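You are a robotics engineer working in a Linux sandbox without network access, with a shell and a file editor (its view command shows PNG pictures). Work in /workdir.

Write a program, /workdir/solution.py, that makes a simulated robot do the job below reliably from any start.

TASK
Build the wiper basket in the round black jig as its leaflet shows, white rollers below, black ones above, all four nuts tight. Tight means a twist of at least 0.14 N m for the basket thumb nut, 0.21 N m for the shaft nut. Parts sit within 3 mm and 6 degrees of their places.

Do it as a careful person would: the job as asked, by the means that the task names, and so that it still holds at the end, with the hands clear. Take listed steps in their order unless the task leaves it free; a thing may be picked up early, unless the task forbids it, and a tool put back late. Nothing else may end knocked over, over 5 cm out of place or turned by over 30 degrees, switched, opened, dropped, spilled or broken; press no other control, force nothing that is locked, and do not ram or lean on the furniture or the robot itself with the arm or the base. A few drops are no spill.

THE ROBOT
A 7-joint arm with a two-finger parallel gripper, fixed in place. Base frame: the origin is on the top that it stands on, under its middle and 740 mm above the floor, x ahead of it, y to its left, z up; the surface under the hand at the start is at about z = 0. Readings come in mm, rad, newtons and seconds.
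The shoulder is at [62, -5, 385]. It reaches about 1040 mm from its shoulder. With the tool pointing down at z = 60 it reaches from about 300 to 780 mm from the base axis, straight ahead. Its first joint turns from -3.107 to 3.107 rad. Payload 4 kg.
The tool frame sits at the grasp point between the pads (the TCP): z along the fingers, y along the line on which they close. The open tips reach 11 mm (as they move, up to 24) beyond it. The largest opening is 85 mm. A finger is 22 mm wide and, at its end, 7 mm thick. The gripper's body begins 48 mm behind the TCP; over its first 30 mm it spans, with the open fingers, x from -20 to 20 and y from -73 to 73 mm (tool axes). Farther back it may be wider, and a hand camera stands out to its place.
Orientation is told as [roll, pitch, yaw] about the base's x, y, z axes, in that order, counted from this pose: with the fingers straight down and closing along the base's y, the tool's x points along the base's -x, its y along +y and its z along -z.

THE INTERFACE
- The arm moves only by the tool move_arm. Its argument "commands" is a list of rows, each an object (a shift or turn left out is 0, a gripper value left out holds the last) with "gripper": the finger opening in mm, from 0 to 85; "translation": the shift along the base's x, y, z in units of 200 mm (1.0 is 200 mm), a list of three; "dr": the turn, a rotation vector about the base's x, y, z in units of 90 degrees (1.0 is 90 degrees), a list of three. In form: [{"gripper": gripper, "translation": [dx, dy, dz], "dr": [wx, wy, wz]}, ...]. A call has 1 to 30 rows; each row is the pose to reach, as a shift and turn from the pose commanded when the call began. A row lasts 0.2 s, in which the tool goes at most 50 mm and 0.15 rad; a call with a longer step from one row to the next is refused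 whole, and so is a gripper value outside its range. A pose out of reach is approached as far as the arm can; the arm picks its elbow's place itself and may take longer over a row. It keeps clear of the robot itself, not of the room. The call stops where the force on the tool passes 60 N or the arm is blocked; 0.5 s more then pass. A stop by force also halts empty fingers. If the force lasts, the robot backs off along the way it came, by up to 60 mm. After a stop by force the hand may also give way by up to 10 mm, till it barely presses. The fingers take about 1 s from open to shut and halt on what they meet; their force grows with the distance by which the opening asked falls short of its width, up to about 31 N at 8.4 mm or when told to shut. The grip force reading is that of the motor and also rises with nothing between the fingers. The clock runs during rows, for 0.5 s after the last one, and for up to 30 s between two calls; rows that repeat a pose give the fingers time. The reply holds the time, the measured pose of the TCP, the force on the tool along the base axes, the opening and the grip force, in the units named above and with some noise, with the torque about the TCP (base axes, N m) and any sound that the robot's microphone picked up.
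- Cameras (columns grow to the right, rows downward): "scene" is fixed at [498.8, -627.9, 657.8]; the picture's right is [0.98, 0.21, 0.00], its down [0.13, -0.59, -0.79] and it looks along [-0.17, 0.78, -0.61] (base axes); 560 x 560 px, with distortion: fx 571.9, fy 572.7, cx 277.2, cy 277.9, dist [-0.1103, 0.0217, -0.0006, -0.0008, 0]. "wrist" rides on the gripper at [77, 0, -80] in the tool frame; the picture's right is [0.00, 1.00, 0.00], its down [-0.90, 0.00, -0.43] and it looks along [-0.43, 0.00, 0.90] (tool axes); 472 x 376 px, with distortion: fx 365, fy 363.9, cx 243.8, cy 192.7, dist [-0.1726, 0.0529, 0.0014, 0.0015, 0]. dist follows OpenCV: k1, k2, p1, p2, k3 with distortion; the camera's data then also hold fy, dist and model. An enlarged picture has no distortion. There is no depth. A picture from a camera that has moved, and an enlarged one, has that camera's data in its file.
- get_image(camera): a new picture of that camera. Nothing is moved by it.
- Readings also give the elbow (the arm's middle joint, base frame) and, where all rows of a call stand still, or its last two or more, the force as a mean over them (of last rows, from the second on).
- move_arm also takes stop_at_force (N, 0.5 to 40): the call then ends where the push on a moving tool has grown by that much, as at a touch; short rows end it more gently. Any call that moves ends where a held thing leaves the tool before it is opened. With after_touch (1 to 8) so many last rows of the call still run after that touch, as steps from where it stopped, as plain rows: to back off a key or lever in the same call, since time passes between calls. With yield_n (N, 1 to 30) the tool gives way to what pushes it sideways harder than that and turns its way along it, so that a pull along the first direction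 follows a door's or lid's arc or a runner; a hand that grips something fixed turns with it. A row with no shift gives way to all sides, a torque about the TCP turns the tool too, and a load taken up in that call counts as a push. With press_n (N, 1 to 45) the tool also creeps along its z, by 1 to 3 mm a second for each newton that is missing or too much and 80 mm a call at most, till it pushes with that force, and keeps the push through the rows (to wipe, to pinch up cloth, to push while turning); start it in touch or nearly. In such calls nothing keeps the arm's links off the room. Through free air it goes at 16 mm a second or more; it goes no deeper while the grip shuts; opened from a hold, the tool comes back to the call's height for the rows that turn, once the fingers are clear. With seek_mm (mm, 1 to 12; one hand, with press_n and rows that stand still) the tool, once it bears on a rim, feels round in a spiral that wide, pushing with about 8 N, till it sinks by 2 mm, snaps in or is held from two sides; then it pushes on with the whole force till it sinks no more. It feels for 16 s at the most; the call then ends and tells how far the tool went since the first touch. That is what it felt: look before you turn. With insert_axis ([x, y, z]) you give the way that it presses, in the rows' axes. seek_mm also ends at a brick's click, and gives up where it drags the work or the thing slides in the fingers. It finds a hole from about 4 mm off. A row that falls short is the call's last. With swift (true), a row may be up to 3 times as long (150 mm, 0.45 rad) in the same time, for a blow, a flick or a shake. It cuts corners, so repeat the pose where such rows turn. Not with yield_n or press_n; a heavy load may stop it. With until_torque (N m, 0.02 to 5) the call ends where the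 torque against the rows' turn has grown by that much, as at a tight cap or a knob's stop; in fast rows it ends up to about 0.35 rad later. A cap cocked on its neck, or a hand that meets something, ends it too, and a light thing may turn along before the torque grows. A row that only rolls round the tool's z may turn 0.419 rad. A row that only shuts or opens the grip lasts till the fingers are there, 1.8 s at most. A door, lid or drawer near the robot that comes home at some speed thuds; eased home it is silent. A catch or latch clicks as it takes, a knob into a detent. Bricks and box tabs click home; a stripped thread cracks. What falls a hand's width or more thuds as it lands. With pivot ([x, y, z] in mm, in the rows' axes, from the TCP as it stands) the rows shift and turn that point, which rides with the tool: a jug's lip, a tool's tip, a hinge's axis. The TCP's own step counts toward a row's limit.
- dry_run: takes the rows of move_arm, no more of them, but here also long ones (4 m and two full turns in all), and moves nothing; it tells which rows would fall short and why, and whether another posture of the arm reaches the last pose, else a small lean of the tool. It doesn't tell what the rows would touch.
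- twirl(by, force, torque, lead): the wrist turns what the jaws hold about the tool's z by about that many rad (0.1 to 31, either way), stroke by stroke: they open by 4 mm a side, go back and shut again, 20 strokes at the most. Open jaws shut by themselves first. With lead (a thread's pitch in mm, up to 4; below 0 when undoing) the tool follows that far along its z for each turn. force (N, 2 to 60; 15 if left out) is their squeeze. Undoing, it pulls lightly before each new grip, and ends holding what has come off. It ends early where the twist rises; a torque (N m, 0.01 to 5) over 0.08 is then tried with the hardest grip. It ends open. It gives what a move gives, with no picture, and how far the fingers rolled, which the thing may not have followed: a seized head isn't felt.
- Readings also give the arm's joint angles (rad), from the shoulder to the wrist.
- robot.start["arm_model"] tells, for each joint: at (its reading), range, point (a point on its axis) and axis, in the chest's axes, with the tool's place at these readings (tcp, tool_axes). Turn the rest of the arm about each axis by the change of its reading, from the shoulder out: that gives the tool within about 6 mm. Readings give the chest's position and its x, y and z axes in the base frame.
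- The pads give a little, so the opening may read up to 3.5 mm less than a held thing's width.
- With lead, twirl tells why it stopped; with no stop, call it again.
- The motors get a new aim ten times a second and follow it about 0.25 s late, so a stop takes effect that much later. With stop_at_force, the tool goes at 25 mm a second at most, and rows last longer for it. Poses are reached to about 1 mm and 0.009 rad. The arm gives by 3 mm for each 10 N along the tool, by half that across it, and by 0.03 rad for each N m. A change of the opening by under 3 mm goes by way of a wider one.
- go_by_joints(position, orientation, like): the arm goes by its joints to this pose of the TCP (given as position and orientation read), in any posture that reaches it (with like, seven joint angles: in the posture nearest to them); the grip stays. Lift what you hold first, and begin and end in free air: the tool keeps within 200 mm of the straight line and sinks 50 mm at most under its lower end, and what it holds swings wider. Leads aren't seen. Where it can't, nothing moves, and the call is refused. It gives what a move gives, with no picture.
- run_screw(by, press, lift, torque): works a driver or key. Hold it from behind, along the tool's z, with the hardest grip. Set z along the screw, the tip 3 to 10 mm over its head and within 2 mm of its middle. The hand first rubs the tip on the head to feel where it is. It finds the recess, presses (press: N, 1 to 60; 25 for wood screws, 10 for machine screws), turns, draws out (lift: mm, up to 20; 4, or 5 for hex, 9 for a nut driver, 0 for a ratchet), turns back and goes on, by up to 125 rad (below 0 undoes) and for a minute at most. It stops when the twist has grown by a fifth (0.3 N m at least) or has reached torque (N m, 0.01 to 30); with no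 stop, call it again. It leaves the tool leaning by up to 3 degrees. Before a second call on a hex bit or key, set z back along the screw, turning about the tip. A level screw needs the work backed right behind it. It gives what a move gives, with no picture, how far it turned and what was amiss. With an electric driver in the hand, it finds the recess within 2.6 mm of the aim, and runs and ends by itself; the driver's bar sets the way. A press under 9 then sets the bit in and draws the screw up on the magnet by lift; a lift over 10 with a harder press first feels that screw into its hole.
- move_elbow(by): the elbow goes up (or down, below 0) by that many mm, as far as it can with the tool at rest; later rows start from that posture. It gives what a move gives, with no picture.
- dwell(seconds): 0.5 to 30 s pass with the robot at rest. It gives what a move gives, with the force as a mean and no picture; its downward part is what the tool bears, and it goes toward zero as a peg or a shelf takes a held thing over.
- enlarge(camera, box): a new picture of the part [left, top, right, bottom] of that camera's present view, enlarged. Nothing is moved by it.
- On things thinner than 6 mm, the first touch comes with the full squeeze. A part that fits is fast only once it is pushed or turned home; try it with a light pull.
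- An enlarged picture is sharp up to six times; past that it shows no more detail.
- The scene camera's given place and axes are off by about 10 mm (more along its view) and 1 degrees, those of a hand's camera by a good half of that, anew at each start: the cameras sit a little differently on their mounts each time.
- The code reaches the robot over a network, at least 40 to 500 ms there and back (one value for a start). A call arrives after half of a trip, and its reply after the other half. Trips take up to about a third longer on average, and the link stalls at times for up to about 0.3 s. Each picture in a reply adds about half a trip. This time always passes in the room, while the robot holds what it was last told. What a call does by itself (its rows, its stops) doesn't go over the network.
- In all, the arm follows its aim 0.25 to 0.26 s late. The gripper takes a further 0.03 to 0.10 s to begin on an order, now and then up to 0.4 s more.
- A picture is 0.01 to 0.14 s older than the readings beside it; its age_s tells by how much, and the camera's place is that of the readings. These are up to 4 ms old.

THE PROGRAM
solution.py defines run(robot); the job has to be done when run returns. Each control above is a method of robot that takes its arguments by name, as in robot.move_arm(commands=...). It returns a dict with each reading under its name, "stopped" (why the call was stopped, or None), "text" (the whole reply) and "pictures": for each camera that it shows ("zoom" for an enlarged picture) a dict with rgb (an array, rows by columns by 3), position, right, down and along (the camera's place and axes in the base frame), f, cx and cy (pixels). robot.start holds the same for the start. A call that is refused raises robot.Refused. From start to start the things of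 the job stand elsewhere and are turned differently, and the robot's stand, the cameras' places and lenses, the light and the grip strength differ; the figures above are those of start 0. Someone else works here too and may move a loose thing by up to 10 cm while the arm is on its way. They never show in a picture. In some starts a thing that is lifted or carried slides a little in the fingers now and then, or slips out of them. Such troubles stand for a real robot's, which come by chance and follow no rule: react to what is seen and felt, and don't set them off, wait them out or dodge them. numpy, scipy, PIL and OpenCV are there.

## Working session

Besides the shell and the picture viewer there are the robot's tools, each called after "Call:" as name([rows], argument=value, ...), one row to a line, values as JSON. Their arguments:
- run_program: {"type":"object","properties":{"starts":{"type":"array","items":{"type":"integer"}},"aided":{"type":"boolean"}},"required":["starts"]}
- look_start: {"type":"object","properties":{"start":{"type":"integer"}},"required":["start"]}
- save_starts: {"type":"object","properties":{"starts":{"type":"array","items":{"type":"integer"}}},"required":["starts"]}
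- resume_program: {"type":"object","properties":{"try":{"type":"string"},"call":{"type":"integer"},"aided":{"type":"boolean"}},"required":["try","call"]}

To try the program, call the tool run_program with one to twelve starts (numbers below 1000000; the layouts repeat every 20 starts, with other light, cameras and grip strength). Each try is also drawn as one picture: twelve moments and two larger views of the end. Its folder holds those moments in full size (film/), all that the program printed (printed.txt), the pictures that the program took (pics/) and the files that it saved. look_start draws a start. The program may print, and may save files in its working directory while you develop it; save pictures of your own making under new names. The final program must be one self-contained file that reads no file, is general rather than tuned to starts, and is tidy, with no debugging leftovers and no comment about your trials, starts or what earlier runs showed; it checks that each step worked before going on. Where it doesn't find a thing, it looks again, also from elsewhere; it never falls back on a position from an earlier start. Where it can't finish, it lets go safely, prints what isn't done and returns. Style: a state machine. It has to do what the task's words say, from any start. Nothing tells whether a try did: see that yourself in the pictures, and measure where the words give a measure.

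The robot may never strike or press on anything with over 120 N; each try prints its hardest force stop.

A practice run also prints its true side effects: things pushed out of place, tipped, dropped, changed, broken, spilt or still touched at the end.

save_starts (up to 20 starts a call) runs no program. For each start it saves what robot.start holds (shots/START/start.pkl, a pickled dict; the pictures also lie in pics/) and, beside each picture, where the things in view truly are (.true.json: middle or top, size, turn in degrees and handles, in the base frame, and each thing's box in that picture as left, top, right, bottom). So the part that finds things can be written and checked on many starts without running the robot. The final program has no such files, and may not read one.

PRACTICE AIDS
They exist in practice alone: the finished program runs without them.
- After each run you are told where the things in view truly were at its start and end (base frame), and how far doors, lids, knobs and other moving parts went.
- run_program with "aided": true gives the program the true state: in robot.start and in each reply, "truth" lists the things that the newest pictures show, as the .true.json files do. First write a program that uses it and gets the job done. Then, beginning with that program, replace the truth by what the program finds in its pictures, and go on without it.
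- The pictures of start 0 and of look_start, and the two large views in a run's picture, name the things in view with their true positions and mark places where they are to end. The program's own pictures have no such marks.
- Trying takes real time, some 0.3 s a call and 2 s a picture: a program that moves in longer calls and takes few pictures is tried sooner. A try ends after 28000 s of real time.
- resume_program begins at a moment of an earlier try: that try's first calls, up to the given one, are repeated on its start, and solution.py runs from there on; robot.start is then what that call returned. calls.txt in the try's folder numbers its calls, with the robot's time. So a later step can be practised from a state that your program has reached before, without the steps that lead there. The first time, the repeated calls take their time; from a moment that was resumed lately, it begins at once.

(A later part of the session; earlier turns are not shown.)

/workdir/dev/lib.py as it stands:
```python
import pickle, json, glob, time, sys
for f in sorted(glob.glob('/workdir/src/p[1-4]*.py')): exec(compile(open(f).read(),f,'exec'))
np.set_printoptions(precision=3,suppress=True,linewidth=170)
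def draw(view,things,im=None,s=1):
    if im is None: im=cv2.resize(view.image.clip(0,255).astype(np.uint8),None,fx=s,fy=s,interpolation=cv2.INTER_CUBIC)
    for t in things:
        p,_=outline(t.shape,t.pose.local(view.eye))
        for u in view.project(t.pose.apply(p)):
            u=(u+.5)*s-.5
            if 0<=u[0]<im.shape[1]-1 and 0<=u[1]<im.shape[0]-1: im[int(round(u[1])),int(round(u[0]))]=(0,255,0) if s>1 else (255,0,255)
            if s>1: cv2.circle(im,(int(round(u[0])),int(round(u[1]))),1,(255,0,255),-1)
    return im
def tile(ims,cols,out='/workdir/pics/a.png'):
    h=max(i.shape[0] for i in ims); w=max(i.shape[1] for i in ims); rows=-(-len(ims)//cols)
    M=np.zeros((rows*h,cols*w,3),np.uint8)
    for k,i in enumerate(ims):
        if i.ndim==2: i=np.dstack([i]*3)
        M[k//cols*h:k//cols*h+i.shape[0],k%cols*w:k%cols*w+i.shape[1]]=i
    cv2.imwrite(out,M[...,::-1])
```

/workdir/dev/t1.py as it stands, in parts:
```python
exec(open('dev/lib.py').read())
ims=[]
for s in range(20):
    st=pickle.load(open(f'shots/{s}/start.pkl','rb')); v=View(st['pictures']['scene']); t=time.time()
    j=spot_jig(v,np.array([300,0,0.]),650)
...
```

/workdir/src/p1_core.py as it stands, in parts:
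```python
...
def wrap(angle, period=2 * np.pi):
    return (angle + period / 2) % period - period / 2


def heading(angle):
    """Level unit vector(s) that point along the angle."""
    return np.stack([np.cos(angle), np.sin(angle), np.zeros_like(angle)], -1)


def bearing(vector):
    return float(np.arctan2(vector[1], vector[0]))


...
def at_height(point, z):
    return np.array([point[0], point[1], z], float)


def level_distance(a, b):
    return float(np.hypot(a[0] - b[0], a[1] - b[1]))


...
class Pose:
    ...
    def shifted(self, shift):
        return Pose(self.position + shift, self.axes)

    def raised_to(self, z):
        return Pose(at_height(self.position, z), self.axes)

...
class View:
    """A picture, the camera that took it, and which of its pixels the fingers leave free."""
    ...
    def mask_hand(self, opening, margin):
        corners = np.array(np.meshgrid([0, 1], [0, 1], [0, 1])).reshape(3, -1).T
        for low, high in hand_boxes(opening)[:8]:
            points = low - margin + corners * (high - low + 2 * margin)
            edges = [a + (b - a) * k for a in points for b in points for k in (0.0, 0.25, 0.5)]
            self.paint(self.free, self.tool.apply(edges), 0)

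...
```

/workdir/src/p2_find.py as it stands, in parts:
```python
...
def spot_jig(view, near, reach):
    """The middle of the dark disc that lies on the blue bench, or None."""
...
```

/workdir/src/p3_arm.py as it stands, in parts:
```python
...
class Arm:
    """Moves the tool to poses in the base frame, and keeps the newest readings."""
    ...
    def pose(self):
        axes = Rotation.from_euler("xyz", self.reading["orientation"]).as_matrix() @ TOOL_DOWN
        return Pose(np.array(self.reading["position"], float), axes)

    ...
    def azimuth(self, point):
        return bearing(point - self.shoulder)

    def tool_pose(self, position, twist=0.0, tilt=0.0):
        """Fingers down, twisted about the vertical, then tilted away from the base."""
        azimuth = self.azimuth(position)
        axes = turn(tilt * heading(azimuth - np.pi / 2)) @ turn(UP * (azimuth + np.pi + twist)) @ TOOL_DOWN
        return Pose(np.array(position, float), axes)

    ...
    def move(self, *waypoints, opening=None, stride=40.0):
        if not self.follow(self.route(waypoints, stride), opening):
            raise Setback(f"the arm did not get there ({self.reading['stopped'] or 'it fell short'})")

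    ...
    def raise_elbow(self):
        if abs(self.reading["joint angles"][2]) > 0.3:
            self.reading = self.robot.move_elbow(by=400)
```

```bash
cd /workdir && cat dev/base.py dev/exp1.py dev/exp2.py; python3 -c "
import json
d=json.load(open('shots/0/pics/000_scene.true.json'))
print(json.dumps(d)[:3500])"
```

```text
import numpy as np, time, pickle
from scipy.spatial.transform import Rotation as Rot
DOWN=np.diag([-1.,1,-1])
def rot_of(r): return Rot.from_euler('xyz',r['orientation']).as_matrix()@DOWN
def tool(yaw,tilt=0,az=0):
    R=Rot.from_rotvec([0,0,yaw]).as_matrix()@DOWN
    return Rot.from_rotvec(tilt*np.array([np.sin(az),-np.cos(az),0])).as_matrix()@R
class A:
    def __init__(s,robot):
        s.robot=robot; s.r=robot.start; s.log=[]
    @property
    def p(s): return np.array(s.r['position'])
    @property
    def R(s): return rot_of(s.r)
    def go(s,p=None,R=None,g=None,step=40,hold=0,show=True,**kw):
        p=s.p if p is None else np.array(p,float); R=s.R if R is None else R
        d=p-s.p; w=Rot.from_matrix(R@s.R.T).as_rotvec()
        n=int(max(1,np.ceil(np.linalg.norm(d)/step),np.ceil(np.linalg.norm(w)/0.14)))
        m=min(n,30-hold)
        rows=[dict(translation=list(d*min(i+1,m)/n/200),dr=list(w*min(i+1,m)/n/(np.pi/2))) for i in range(m+hold)]
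        if g is not None:
            for r in rows: r['gripper']=g
        t=time.time()
        s.r=s.robot.move_arm(commands=rows,**kw)
        if show: print('go',p.round(1),'n',n,'real %.1f'%(time.time()-t),s.brief(),'rerr',Rot.from_matrix(R@s.R.T).as_rotvec().round(4))
        if m<n and not s.r['stopped']: s.go(p,R,g,step,hold,show,**kw)
        return s.r
    def brief(s):
        r=s.r
        return f"t {r['time']} p {r['position']} F {r['contact_force']} T {r['wrist_torque']} w {r['grip_width']} gf {r['grip_force']} q {r['joint angles']} stop {r['stopped']}"
    def pic(s,cam='wrist',box=None,tag=''):
        t=time.time()
        r=s.robot.get_image(camera=cam) if box is None else s.robot.enlarge(camera=cam,box=box)
        p=list(r['pictures'].values())[0]
        s.log.append(dict(tag=tag,cam=cam,box=box,pic=p,p=s.p,R=s.R,truth=r.get('truth'),w=s.r['grip_width']))
        return p
    def save(s): pickle.dump(s.log,open('log.pkl','wb'))
class Kin:
    def __init__(s,start):
        m=start['arm_model']; s.at=np.array(m['at']); c=np.array(start['chest position'])
        s.pt=np.array(m['point'])+c; s.ax=np.array(m['axis']); s.ax/=np.linalg.norm(s.ax,axis=1)[:,None]
        s.tcp=np.array(m['tcp'])+c; s.R0=np.array(m['tool_axes']).T; s.rng=np.array(m['range'])
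    def fk(s,q):
        R=np.eye(3); t=np.zeros(3); P=[];Ax=[]
        for i in range(7):
            P.append(R@s.pt[i]+t); Ax.append(R@s.ax[i])
            Ri=Rot.from_rotvec(s.ax[i]*(q[i]-s.at[i])).as_matrix()
            t=t+R@(s.pt[i]-Ri@s.pt[i]); R=R@Ri
        return R@s.tcp+t,R@s.R0,np.array(P),np.array(Ax)
    def ik(s,p,R,q0,fix=(2,)):
        q=np.array(q0,float); free=[i for i in range(7) if i not in fix]
        for _ in range(100):
            pp,RR,P,Ax=s.fk(q)
            e=np.r_[(p-pp)/300,Rot.from_matrix(R@RR.T).as_rotvec()]
            if np.linalg.norm(e)<1e-4: break
            J=np.vstack([np.cross(Ax,pp-P).T/300,Ax.T])[:,free]
            d=J.T@np.linalg.solve(J@J.T+1e-3*np.eye(6),e); d*=min(1,0.4/np.abs(d).max()); q[free]+=d
        return q,np.linalg.norm(e)
def euler(R): return list(Rot.from_matrix(R@DOWN.T).as_euler('xyz'))
CORR=np.array([-3.787,-0.809,-8.203,0.004,0.001,-0.001])
J=np.array([474.6,163.3]); JA=np.radians(75.2)
def u(a): return np.array([np.cos(a),np.sin(a)])
def wrap(a,p=2*np.pi): return (a+p/2)%p-p/2
def az(p): return np.arctan2(p[1],p[0]-60)
def run(robot):
    a=A(robot); k=Kin(robot.start)
    T={}
    for t in robot.start['truth']: T.setdefault(t['name'],[]).append(t)
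    p=np.array([490,165,330.]); R=tool(3.5)
    q,e=k.ik(p,R,[0.3,.6,0,1.6,0,1,0])
    a.r=robot.go_by_joints(position=list(p),orientation=euler(R),like=list(q))
    def servo(p,R,tol=.4):
        p=np.array(p,float)
        for i in range(5):
            e=p-a.p; w=Rot.from_matrix(R@a.R.T).as_rotvec()
            if np.hypot(*e[:2])<tol and abs(e[2])<1 and np.linalg.norm(w)<.008: break
            a.go(a.p+.7*e,Rot.from_rotvec(.7*w).as_matrix()@a.R,show=False,hold=1)
        print('  servo',i,e,w)
    def grip(g):
        a.r=robot.move_arm(commands=[dict(gripper=g)]); print('  grip',a.r['grip_width'],a.r['grip_force'],a.r['contact_force'],a.r['stopped'])
    def weigh():
        a.r=robot.dwell(seconds=.5); print('  weigh',a.r['mean force'],a.r['wrist_torque'],a.r['grip_width'])
    def pick(X,R,g,up=None):
        X=np.array(X,float)
        a.go([*X[:2],max(a.p[2],215)],R,g=g,show=False); a.go(X+[0,0,45],R,show=False); a.go(X+[0,0,8],R,show=False); servo(X+[0,0,8],R); a.go(X,R,show=False)
        print('  at',a.p-X); grip(0); off=(X-a.p)@a.R
        a.go([*X[:2],up or 225],R,show=False); weigh(); a.pic(tag='held'); return off
    def down(X,R,z0,z1,f=8):
        a.go([*X[:2],a.p[2]],R,show=False); a.go([*X[:2],z0],R,show=False); servo([*X[:2],z0],R); a.pic(tag='over')
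        a.go([*X[:2],z1],R,step=5,stop_at_force=f); weigh()
    def leave(g):
        grip(g); a.go(a.p*[1,1,0]+[0,0,235],show=False); r=a.pic(tag='done')
        print('  truth',[(t['name'][:7],t['centre'],t['tilt']) for t in a.log[-1]['truth'] if np.hypot(*(t['centre'][:2]-J))<70])
    def yawfor(p,d,per=np.pi): return az(p)+np.pi+wrap(d-az(p)-np.pi,per)
    print('CAGE')
    S=np.array([764.4,262.2,140]); CA=np.radians(82.3); R=tool(az(S)+np.pi,.3,az(S))
    a.go(S+[0,0,60],R,g=40,show=False)
    pick(S,R,40,up=230)
    R2=Rot.from_rotvec([0,0,JA-CA]).as_matrix()@R
    down(J,R2,140+21,140+6); leave(40)
    rods=[J+48*u(JA+i*2*np.pi/3) for i in range(3)]
    def rollers(name,zb,zrel):
        for t,rod,i in zip(T[name],rods,range(3)):
            print(name,t['centre']); top=t['foot_top_z'][1]; c=t['centre']
            y=az(c)+np.pi
            tilt=-.15 if np.hypot(c[0]-60,c[1])<260 else 0
            pick([c[0],c[1],top+8],tool(y,tilt,az(c)),42)
            d=JA+i*2*np.pi/3+np.pi; y2=az(J)+np.pi+np.clip(wrap(d-az(J)-np.pi),-1.7,1.7)
            down(rod,tool(y2,tilt,y2-np.pi),136+58+4,zrel+58); leave(34)
    def spider(t,zrel):
        print('SPIDER'); d=np.radians(t['yaw']+90); c=np.array(t['centre'][:2])-12*u(d)
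        y=yawfor(c,d,2*np.pi/3); pick([*c,6.5+24],tool(y),42)
        y2=yawfor(J,JA,2*np.pi/3)
        down(J,tool(y2),163+30.5+4,136+30.5+4); servo([*J,136+30.5+4],tool(y2)); a.pic(tag='rods')
        a.go([*J,zrel+30.5],tool(y2),step=5,stop_at_force=8); weigh(); leave(34)
    rollers('white wiper roller',13,35)
    spider(T['steel spider'][0],8+56+25)
    c=T['spacer tube'][0]['centre']; pick([c[0],c[1],39+6],tool(az(c)+np.pi),42)
    down(J,tool(yawfor(J,JA,np.pi/3)),163+45+4,81+45-2); leave(32)
    rollers('black wiper roller',69,67)
    spider(T['steel spider'][1],118)
    a.save()
    c=T['basket thumb nut'][0]['centre']; pick([c[0],c[1],28],tool(az(c)+np.pi),42)
    a.go([*rods[0],225],tool(az(J)+np.pi),show=False); a.go([*rods[0],136+28+4]);servo([*rods[0],136+28+4],tool(az(J)+np.pi))
    a.save()
CORR=np.array([-3.787,-0.809,-8.203,0.004,0.001,-0.001])
J=np.array([474.6,163.3]); JA=np.radians(75.2)
def u(a): return np.array([np.cos(a),np.sin(a)])
def wrap(a,p=2*np.pi): return (a+p/2)%p-p/2
def az(p): return np.arctan2(p[1],p[0]-60)
def run(robot):
    a=A(robot); k=Kin(robot.start)
    T={}
    for t in robot.start['truth']: T.setdefault(t['name'],[]).append(t)
    p=np.array([490,165,330.]); R=tool(3.5)
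    q,e=k.ik(p,R,[0.3,.6,0,1.6,0,1,0])
    a.r=robot.go_by_joints(position=list(p),orientation=euler(R),like=list(q))
    def servo(p,R,tol=.4):
        p=np.array(p,float)
        for i in range(5):
            e=p-a.p; w=Rot.from_matrix(R@a.R.T).as_rotvec()
            if np.hypot(*e[:2])<tol and abs(e[2])<1 and np.linalg.norm(w)<.008: break
            a.go(a.p+.7*e,Rot.from_rotvec(.7*w).as_matrix()@a.R,show=False,hold=1)
        print('  servo',i,e,w)
    def grip(g):
        a.r=robot.move_arm(commands=[dict(gripper=g)]); print('  grip',a.r['grip_width'],a.r['grip_force'],a.r['contact_force'],a.r['stopped'])
    def weigh():
        a.r=robot.dwell(seconds=.5); print('  weigh',a.r['mean force'],a.r['wrist_torque'],a.r['grip_width'])
    def pick(X,R,g,up=None):
        X=np.array(X,float)
        a.go([*X[:2],max(a.p[2],215)],R,g=g,show=False); a.go(X+[0,0,45],R,show=False); a.go(X+[0,0,8],R,show=False); servo(X+[0,0,8],R); a.go(X,R,show=False)
        print('  at',a.p-X); grip(0); off=(X-a.p)@a.R
        a.go([*X[:2],up or 225],R,show=False); weigh(); a.pic(tag='held'); return off
    def down(X,R,z0,z1,f=8):
        a.go([*X[:2],a.p[2]],R,show=False); a.go([*X[:2],z0],R,show=False); servo([*X[:2],z0],R); a.pic(tag='over')
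        a.go([*X[:2],z1],R,step=5,stop_at_force=f); weigh()
    def leave(g):
        grip(g); a.go(a.p*[1,1,0]+[0,0,235],show=False); r=a.pic(tag='done')
        print('  truth',[(t['name'][:7],t['centre'],t['tilt']) for t in a.log[-1]['truth'] if np.hypot(*(t['centre'][:2]-J))<70])
    def yawfor(p,d,per=np.pi): return az(p)+np.pi+wrap(d-az(p)-np.pi,per)
    print('CAGE')
    S=np.array([764.4,262.2,140]); CA=np.radians(82.3); R=tool(az(S)+np.pi,.3,az(S))
    a.go(S+[0,0,60],R,g=40,show=False)
    pick(S,R,40,up=230)
    R2=Rot.from_rotvec([0,0,JA-CA]).as_matrix()@R
    down(J,R2,140+21,140+6); leave(40)
    rods=[J+48*u(JA+i*2*np.pi/3) for i in range(3)]
    def rollers(name,zb,zrel):
        for t,rod,i in zip(T[name],rods,range(3)):
            print(name,t['centre']); top=t['foot_top_z'][1]; c=t['centre']
            y=az(c)+np.pi
            tilt=-.15 if np.hypot(c[0]-60,c[1])<260 else 0
            pick([c[0],c[1],top+8],tool(y,tilt,az(c)),42)
            d=JA+i*2*np.pi/3+np.pi; y2=az(J)+np.pi+np.clip(wrap(d-az(J)-np.pi),-1.7,1.7)
            down(rod,tool(y2,tilt,y2-np.pi),136+58+4,zrel+58); leave(34)
    def spider(t,zrel):
        print('SPIDER'); d=np.radians(t['yaw']+90); c=np.array(t['centre'][:2])-12*u(d)
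        y=yawfor(c,d,2*np.pi/3); pick([*c,6.5+24],tool(y),42)
        y2=yawfor(J,JA,2*np.pi/3)
        down(J,tool(y2),163+30.5+4,136+30.5+4); servo([*J,136+30.5+4],tool(y2)); a.pic(tag='rods')
        a.go([*J,zrel+30.5],tool(y2),step=5,stop_at_force=8); weigh(); leave(34)

    def nut(c,X,ztop,off,lead,tq,name):
        pick([c[0],c[1],off],tool(az(c)+np.pi),42); R=tool(az(J)+np.pi)
        a.go([*X,225],R,show=False); a.go([*X,ztop+off+4]);servo([*X,ztop+off+4],R)
        a.pic(box=[140,150,360,376])
        a.go(a.p-[0,0,10],step=2,stop_at_force=5); weigh()
        a.pic(box=[140,150,360,376])
        for by in [3,6.3,31,31,10]:
            t=time.time()
            a.r=robot.twirl(by=by,lead=lead,torque=tq)
            print('TW',by,'real',time.time()-t,a.brief(),a.r['orientation'],a.r['fingers rolled'],a.r['strokes'],a.r['text'].split('strokes')[-1])
            a.pic(box=[140,150,360,376]); print([(t['name'],t['centre'],t['yaw'],t['tilt']) for t in a.log[-1]['truth'] if name in t['name'] and t['centre'][2]>50])
            if a.r['stopped']: break
        leave(36)
    nut(T['basket thumb nut'][0]['centre'],rods[0],136,28,1.25,.2,'thumb')
    nut(T['shaft nut'][0]['centre'],J,163,37,1.5,.3,'shaft')
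    a.save()
{"time_s": 0.0, "things": [{"name": "rod cage", "centre": [170.0, 320.0, 77.0], "size": [101.0, 90.0, 155.0], "yaw": 156.0, "tilt": 0, "foot_top_z": [0.0, 155.0], "box": [206, 165, 254, 245]}, {"name": "steel spider", "centre": [181.0, 107.0, 9.0], "size": [101.0, 90.0, 17.0], "yaw": 130.0, "tilt": 0, "foot_top_z": [0.0, 17.0], "box": [170, 276, 228, 310]}, {"name": "steel spider", "centre": [284.0, 219.0, 9.0], "size": [101.0, 90.0, 17.0], "yaw": -77.0, "tilt": 0, "foot_top_z": [0.0, 17.0], "box": [240, 254, 289, 287]}, {"name": "white wiper roller", "centre": [581.0, -160.0, 25.0], "size": [24.0, 24.0, 50.0], "yaw": 26.0, "tilt": 0, "foot_top_z": [0.0, 50.0], "box": [406, 436, 431, 474]}, {"name": "white wiper roller", "centre": [448.0, -87.0, 25.0], "size": [24.0, 24.0, 50.0], "yaw": 50.0, "tilt": 0, "foot_top_z": [0.0, 50.0], "box": [317, 379, 336, 415]}, {"name": "white wiper roller", "centre": [352.0, -225.0, 25.0], "size": [24.0, 24.0, 50.0], "yaw": 58.0, "tilt": 0, "foot_top_z": [0.0, 50.0], "box": [225, 445, 245, 484]}, {"name": "black wiper roller", "centre": [412.0, -19.0, 25.0], "size": [24.0, 24.0, 50.0], "yaw": 111.0, "tilt": 0, "foot_top_z": [0.0, 50.0], "box": [302, 343, 319, 377]}, {"name": "black wiper roller", "centre": [643.0, 23.0, 25.0], "size": [24.0, 24.0, 50.0], "yaw": -17.0, "tilt": 0, "foot_top_z": [0.0, 50.0], "box": [452, 347, 475, 381]}, {"name": "black wiper roller", "centre": [398.0, 132.0, 25.0], "size": [24.0, 24.0, 50.0], "yaw": -124.0, "tilt": 0, "foot_top_z": [0.0, 50.0], "box": [310, 281, 325, 313]}, {"name": "spacer tube", "centre": [435.0, 76.0, 19.0], "size": [22.0, 22.0, 39.0], "yaw": 40.0, "tilt": 0, "foot_top_z": [0.0, 39.0], "box": [327, 311, 341, 337]}, {"name": "spreader dish", "centre": [451.0, 172.0, 7.0], "size":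 [58.0, 58.0, 14.0], "yaw": 120.0, "tilt": 0, "foot_top_z": [0.0, 14.0], "box": [333, 283, 367, 309]}, {"name": "basket thumb nut", "centre": [333.0, 132.0, 8.0], "size": [24.0, 24.0, 16.0], "yaw": -61.0, "tilt": 0, "foot_top_z": [0.0, 16.0], "box": [274, 292, 287, 305]}, {"name": "basket thumb nut", "centre": [407.0, -139.0, 8.0], "size": [24.0, 24.0, 16.0], "yaw": -140.0, "tilt": 0, "foot_top_z": [0.0, 16.0], "box": [281, 418, 299, 436]}, {"name": "basket thumb nut", "centre": [324.0, -124.0, 8.0], "size": [24.0, 24.0, 16.0], "yaw": 166.0, "tilt": 0, "foot_top_z": [0.0, 16.0], "box": [227, 399, 245, 417]}, {"name": "shaft nut", "centre": [281.0, -77.0, 13.0], "size": [28.0, 28.0, 26.0], "yaw": -34.0, "tilt": 0, "foot_top_z": [0.0, 27.0], "box": [207, 366, 227, 389]}, {"name": "roller peg stand", "centre": [562.0, -25.0, 11.0], "size": [136.0, 88.0, 22.0], "yaw": -45.0, "tilt": 0, "foot_top_z": [0.0, 22.0], "box": [357, 349, 459, 433]}]}
```

View /workdir/start0/pics/000_scene.png

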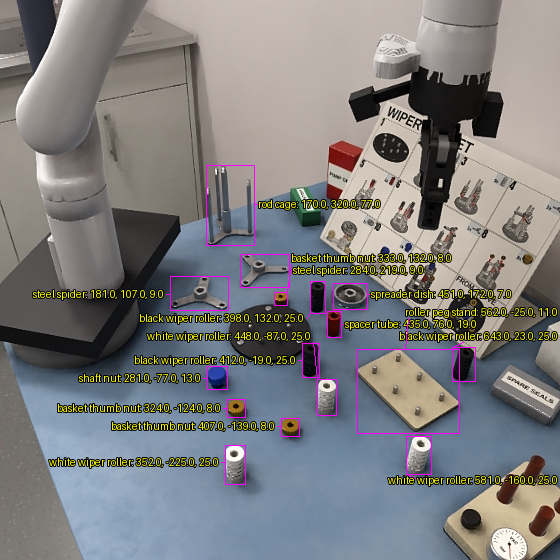

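```bash
cd /workdir && cat > dev/t2.py <<'E'
exec(open('dev/lib.py').read())
for s in range(20):
    st=pickle.load(open(f'shots/{s}/start.pkl','rb')); v=View(st['pictures']['scene'])
    j=spot_jig(v,np.array([300,0,0.]),650); sh=np.array([60,0,0.])
    az=bearing(j-sh)
    T=json.load(open(f'shots/{s}/pics/000_scene.true.json'))['things']
    print(s,'start',st['position'],st['orientation'],'q',st['joint angles'],'jig r %.0f az %.2f'%(level_distance(j,sh),az))
    print('    ',' '.join('%s:%.0f,%.2f%s'%(t['name'].replace('basket ','').replace('steel ','').replace('rod ','')[:3],level_distance(t['centre'],sh),wrap(bearing(np.array(t['centre'])-sh)-az),'*' if t['tilt']>3 or t['foot_top_z'][0]>2 else '') for t in T))
print(st.keys()); print(st['arm_model'])
E
python3 dev/t2.py
```

```text
0 start [540.4, -56.8, 344.0] [0.0, 0.0, 0.0] q [0.41, 0.562, 0.874, 1.478, -0.436, 1.306, -2.637] jig r 282 az 0.20
     cag:338,1.04 spi:162,0.52 spi:313,0.57 whi:545,-0.50 whi:398,-0.42 whi:369,-0.86 bla:353,-0.25 bla:583,-0.16 bla:363,0.17 spa:383,-0.00 spr:427,0.21 thu:303,0.25 thu:374,-0.58 thu:292,-0.64 sha:234,-0.54 rol:503,-0.25
1 start [511.5, 183.4, 343.9] [0.0, 0.0, 0.0] q [-0.019, 0.562, -0.668, 1.426, 0.353, 1.276, 2.464] jig r 505 az 0.26
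     cag:772,0.06 spi:709,0.26 spi:670,-0.07 whi:290,-0.65 whi:544,0.06* whi:273,0.48 bla:456,0.03* bla:577,-0.05* bla:370,-0.25 spa:371,0.24 spr:587,-0.19 thu:366,0.39 thu:419,0.27 thu:456,-0.10 sha:296,-0.40 rol:415,-0.42
2 start [-27.6, 459.0, 324.9] [0.0, 0.0, 0.0] q [1.667, 0.452, -0.134, 1.55, 0.065, 1.145, 1.328] jig r 557 az 1.13
     cag:821,0.08 spi:640,0.20 spi:683,-0.09 whi:467,-0.12* whi:402,-0.05 whi:256,-0.24 bla:372,-0.23 bla:451,-0.05* bla:356,0.27 spa:241,-0.04 spr:585,-0.22 thu:539,-0.42 thu:378,-0.65 thu:480,0.22 sha:528,-0.29
3 start [555.7, -42.5, 242.2] [0.0, 0.0, 0.0] q [0.387, 0.703, 0.794, 1.593, -0.552, 1.08, -2.587] jig r 401 az 0.32
     cag:684,0.03 spi:590,0.33 spi:567,-0.13 whi:271,-1.02 whi:138,-0.35 whi:383,0.00* bla:440,0.02* bla:274,0.62 bla:259,-0.22 spa:395,-0.35 spr:473,-0.31 thu:390,0.43 thu:278,-0.40 thu:538,0.15 sha:286,-0.04 wip:624,-0.51
4 start [551.9, -88.2, 318.3] [0.0, 0.0, 0.0] q [0.346, 0.637, 0.906, 1.47, -0.511, 1.283, -2.531] jig r 613 az 0.37
     cag:918,0.00 spi:740,0.18 spi:748,-0.06 whi:607,-0.26 whi:305,-0.47 whi:608,0.02* bla:568,0.24 bla:369,0.29 bla:485,0.21 spa:459,-0.15 spr:672,-0.18 thu:456,-0.60 thu:380,-0.24 thu:513,0.03 sha:639,0.19 spa:529,-0.71
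5 start [400.6, 235.5, 245.2] [0.0, 0.0, 0.0] q [0.356, 0.473, -0.342, 1.85, 0.204, 0.853, 2.344] jig r 514 az 0.34
     cag:830,-0.03 spi:639,0.38 spi:650,0.05 whi:291,-0.75 whi:464,-0.18 whi:526,-0.51 bla:390,-0.24 bla:487,-0.35 bla:414,0.29 spa:479,0.27 spr:553,-0.30 thu:424,0.17 thu:623,-0.22 thu:429,-0.03 sha:258,-0.36 rol:415,-0.50
6 start [444.4, -352.6, 286.7] [0.0, 0.0, 0.0] q [-0.679, 0.6, 0.112, 1.419, -0.07, 1.126, -2.342] jig r 450 az -0.63
     cag:744,0.07 spi:616,0.30 spi:549,-0.03 whi:535,-0.77 whi:347,0.03 whi:390,0.19* bla:318,-0.25 bla:526,-0.40 bla:482,-0.69 spa:243,-0.65 spr:438,-0.29 thu:284,-0.12 thu:382,0.42 thu:227,-0.99 sha:501,-0.56 wip:689,-0.43
7 start [420.2, 146.8, 288.6] [0.0, -0.001, 0.0] q [-0.138, 0.419, -0.709, 1.857, 0.325, 0.981, 2.429] jig r 558 az 1.14
     cag:842,-0.01 spi:647,0.15 spi:688,-0.09 whi:286,-0.03 whi:292,-0.63 whi:474,0.18* bla:532,0.04* bla:597,-0.29 bla:537,-0.21 spa:467,-0.14 spr:400,-0.01 thu:359,0.26 thu:376,-0.70 thu:488,-0.59 sha:339,-0.27 amb:343,-0.93*
8 start [477.9, -46.0, 316.7] [0.0, 0.0, 0.0] q [0.532, 0.457, 0.93, 1.749, -0.4, 1.14, -2.621] jig r 496 az 0.29
     cag:782,-0.01 spi:677,0.20 spi:648,-0.10 whi:323,0.22 whi:573,-0.30 whi:300,-0.66 bla:484,-0.55 bla:498,0.11* bla:540,-0.39 spa:413,0.22 spr:525,-0.20 thu:385,-0.06 thu:338,-0.19 thu:262,0.23 sha:271,-0.19 rol:415,-0.45
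9 start [497.0, -219.2, 326.4] [0.0, 0.0, 0.0] q [-0.12, 0.524, 0.555, 1.485, -0.284, 1.213, -2.428] jig r 432 az 0.36
     cag:750,0.03 spi:677,0.32 spi:530,0.37 whi:233,-0.37 whi:268,-0.83 whi:538,0.09 bla:473,0.09* bla:268,0.54 bla:425,-0.10* spa:322,0.43 spr:522,-0.26 thu:266,-0.09 thu:546,0.00 thu:381,0.34 sha:342,-0.22 lin:555,-1.04
10 start [313.0, 409.7, 272.5] [0.0, 0.0, 0.002] q [0.922, 0.541, -0.143, 1.587, 0.087, 1.021, 2.053] jig r 502 az 0.30
     cag:821,0.07 spi:535,0.36 spi:696,-0.05 whi:514,-0.25 whi:535,0.10* whi:304,-0.55 bla:260,-0.36 bla:408,-0.03 bla:531,-0.04* spa:594,0.03 spr:645,0.16 thu:468,-0.13 thu:364,-0.30 thu:567,-0.21 sha:490,-0.58
11 start [485.7, 108.2, 324.6] [0.0, 0.0, 0.0] q [-0.37, 0.571, -0.972, 1.627, 0.497, 1.211, 2.435] jig r 506 az 0.32
     cag:809,0.04 spi:579,0.17 spi:677,-0.11 whi:280,0.41 whi:453,0.04* whi:351,0.16 bla:246,-0.43 bla:423,-0.78 bla:527,-0.40 spa:249,0.14 spr:513,-0.22 thu:330,-0.11 thu:576,-0.15 thu:379,0.03 sha:438,0.26 rol:415,-0.48
12 start [287.3, 461.4, 288.2] [0.0, -0.001, 0.0] q [1.051, 0.588, -0.099, 1.44, 0.061, 1.117, 1.983] jig r 462 az 0.45
     cag:752,0.06 spi:576,0.15 spi:648,-0.21 whi:479,0.18* whi:451,-0.64 whi:412,-0.45* bla:275,-0.16 bla:478,-0.03* bla:544,-0.23 spa:361,-1.00 spr:460,-0.25 thu:602,-0.06 thu:266,0.19 thu:564,-0.36 sha:220,-0.51
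13 start [484.4, -246.1, 322.5] [0.0, 0.0, 0.0] q [-0.232, 0.52, 0.469, 1.485, -0.244, 1.194, -2.402] jig r 504 az 0.46
     cag:863,-0.05 spi:589,0.30 spi:730,-0.16 whi:475,-0.66 whi:375,0.28 whi:482,-0.18* bla:382,-0.12 bla:402,-0.22 bla:654,0.10 spa:389,-0.75 spr:534,-0.33 thu:253,-0.05 thu:676,-0.00 thu:280,-0.42 sha:415,0.42 lin:574,-0.97
14 start [492.9, -228.5, 349.0] [0.0, 0.0, 0.002] q [-0.152, 0.501, 0.538, 1.44, -0.26, 1.272, -2.428] jig r 434 az 0.21
     cag:754,0.05 spi:606,0.04 spi:372,0.30 whi:421,0.01* whi:442,-0.31 whi:535,-0.04 bla:582,-0.14 bla:170,-0.43 bla:195,-0.09 spa:398,-0.24 spr:290,-0.32 thu:476,-0.24 thu:514,0.13 thu:148,-0.98 sha:267,0.28 wip:663,-0.46
15 start [236.2, 382.6, 277.4] [0.0, 0.0, 0.0] q [1.042, 0.414, -0.129, 1.787, 0.065, 0.946, 1.943] jig r 451 az 1.07
     cag:823,0.07 spi:603,0.35 spi:601,0.06 whi:464,-0.30 whi:501,0.22 whi:271,-0.55 bla:383,-0.97 bla:246,-0.92 bla:406,-0.73 spa:302,-0.79 spr:536,-0.21 thu:369,0.20 thu:390,-0.13 thu:301,-0.27 sha:331,0.05 rol:370,-0.55
16 start [379.5, 389.2, 270.7] [0.0, 0.0, 0.0] q [0.782, 0.588, -0.157, 1.506, 0.101, 1.054, 2.178] jig r 506 az 0.39
     cag:840,0.02 spi:623,0.23 spi:618,-0.10 whi:443,-0.15* whi:318,-0.81 whi:440,0.04* bla:249,0.28 bla:208,-0.16 bla:420,-0.29* spa:477,-0.25 spr:740,-0.07 thu:387,-0.77 thu:535,0.18 thu:383,-0.07 sha:289,-0.18
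17 start [507.3, -195.7, 290.7] [0.0, -0.002, 0.002] q [-0.066, 0.56, 0.553, 1.553, -0.316, 1.117, -2.45] jig r 593 az 0.37
     cag:886,-0.02 spi:801,0.13 spi:734,-0.09 whi:299,0.08 whi:689,0.08 whi:586,-0.02* bla:658,0.19 bla:391,0.07 bla:480,0.12 spa:470,-0.01 spr:597,-0.25 thu:577,-0.14 thu:415,-0.15 thu:396,-0.65 sha:380,-0.46 spa:529,-0.71
18 start [512.6, 55.1, 320.7] [0.0, 0.0, 0.0] q [-0.539, 0.695, -1.14, 1.576, 0.649, 1.295, 2.445] jig r 485 az 0.47
     cag:761,0.03 spi:586,0.29 spi:612,-0.02 whi:305,-0.90 whi:438,0.38 whi:446,-0.26* bla:445,-0.09* bla:358,-0.48* bla:300,0.04 spa:358,-0.70 spr:499,-0.30 thu:399,0.19 thu:626,-0.23 thu:235,-0.14 sha:183,-0.13 wip:649,-0.48
19 start [541.1, -49.7, 309.1] [0.0, 0.0, 0.0] q [0.449, 0.616, 0.918, 1.546, -0.508, 1.234, -2.588] jig r 438 az 0.37
     cag:758,-0.03 spi:582,0.28 spi:643,-0.14 whi:286,-0.32 whi:324,-0.22 whi:407,-0.52* bla:236,-0.95 bla:555,0.08 bla:311,-0.87 spa:401,-0.72 spr:492,-0.28 thu:608,0.14 thu:469,0.25 thu:193,0.23 sha:399,0.20 wip:645,-0.52
dict_keys(['stopped', 'text', 'time', 'position', 'orientation', 'contact_force', 'wrist_torque', 'grip_width', 'grip_force', 'joint angles', 'elbow', 'chest position', 'chest axes', 'pictures', 'arm_model'])
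{'at': [0.44855, 0.61593, 0.91857, 1.54601, -0.50807, 1.23412, -2.5892], 'range': [[-3.05433, 3.05433], [-2.19911, 2.19911], [-3.05433, 3.05433], [0.03491, 2.53073], [-3.05433, 3.05433], [-2.04204, 2.04204], [-3.05433, 3.05433]], 'point': [[60.0, 0.0, -128.3], [62.3, -4.8, 0.0], [174.6, 42.1, 171.8], [286.2, 100.1, 340.6], [455.7, 2.2, 268.8], [541.0, -50.1, 233.8], [541.1, -49.9, 66.3]], 'axis': [[0.0, 0.0, 1.0], [-0.4336, 0.9011, 0.0], [-0.5205, -0.2505, -0.8163], [0.3213, 0.8283, -0.4591], [-0.8037, 0.4949, 0.3303], [0.5244, 0.8515, 0.0002], [-0.0002, -0.0001, 1.0]], 'slides': [False, False, False, False, False, False, False], 'tcp': [541.1, -49.9, -75.7], 'tool_axes': [[-1.0, -0.0004, -0.0002], [-0.0004, 1.0, 0.0001], [0.0002, 0.0001, -1.0]]}
```

```bash
cd /workdir && cat > dev/exp3.py <<'E'

import pickle, time
def run(robot):
    arm=Arm(robot); log=[]; t0=time.time()
    def look(tag):
        r=robot.get_image(camera='wrist')
        log.append(dict(tag=tag,pic=r['pictures']['wrist'],pos=arm.pose.position,axes=arm.pose.axes,w=arm.opening,q=arm.reading['joint angles']))
        v=View(r['pictures']['wrist']); v.tool=arm.pose; v.mask_hand(arm.opening,5)
        print(tag,arm.reading['time'],round(time.time()-t0),arm.reading['joint angles'],(arm.pose.position-arm.aim.position).round(1))
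        return v
    jig=spot_jig(View(robot.start['pictures']['scene']),np.array([300,0,0.]),650)
    az=arm.azimuth(jig)
    def ring(a,r,z=330): return at_height(arm.shoulder+r*heading(a),z)
    try:
        here=arm.pose
        arm.move(here.raised_to(340), arm.tool_pose(ring(arm.azimuth(here.position),400,340)))
        print(arm.reading['joint angles']); arm.raise_elbow(); print(arm.reading['joint angles'])
        for d in (1.0,0.5,0,-0.5,-1.0):
            arm.move(arm.tool_pose(ring(az+d,400),0,0.17)); look('inner')
        for d in (-0.9,-0.45,0,0.45,0.9):
            arm.move(arm.tool_pose(ring(az+d,450),0,0.85)); look('outer')
        arm.move(arm.tool_pose(at_height(jig,330))); look('jig')
        for z,tw in ((180,-1.5),(180,0),(180,1.5),(110,1.5),(110,0),(110,-1.5)):
            p=arm.tool_pose(at_height(jig,z),tw); p=p.shifted(-(15 if z<150 else -10)*p.axes[:,0])
            arm.move(p); look('jig')
    except Setback as e: print('SETBACK',e,arm.reading['text'])
    pickle.dump(dict(log=log,truth=robot.start['truth'],jig=jig,scene=robot.start['pictures']['scene']),open('log.pkl','wb'))
E
cat src/p1_core.py src/p2_find.py src/p3_arm.py dev/exp3.py > solution.py
```

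```text
(no output)
```

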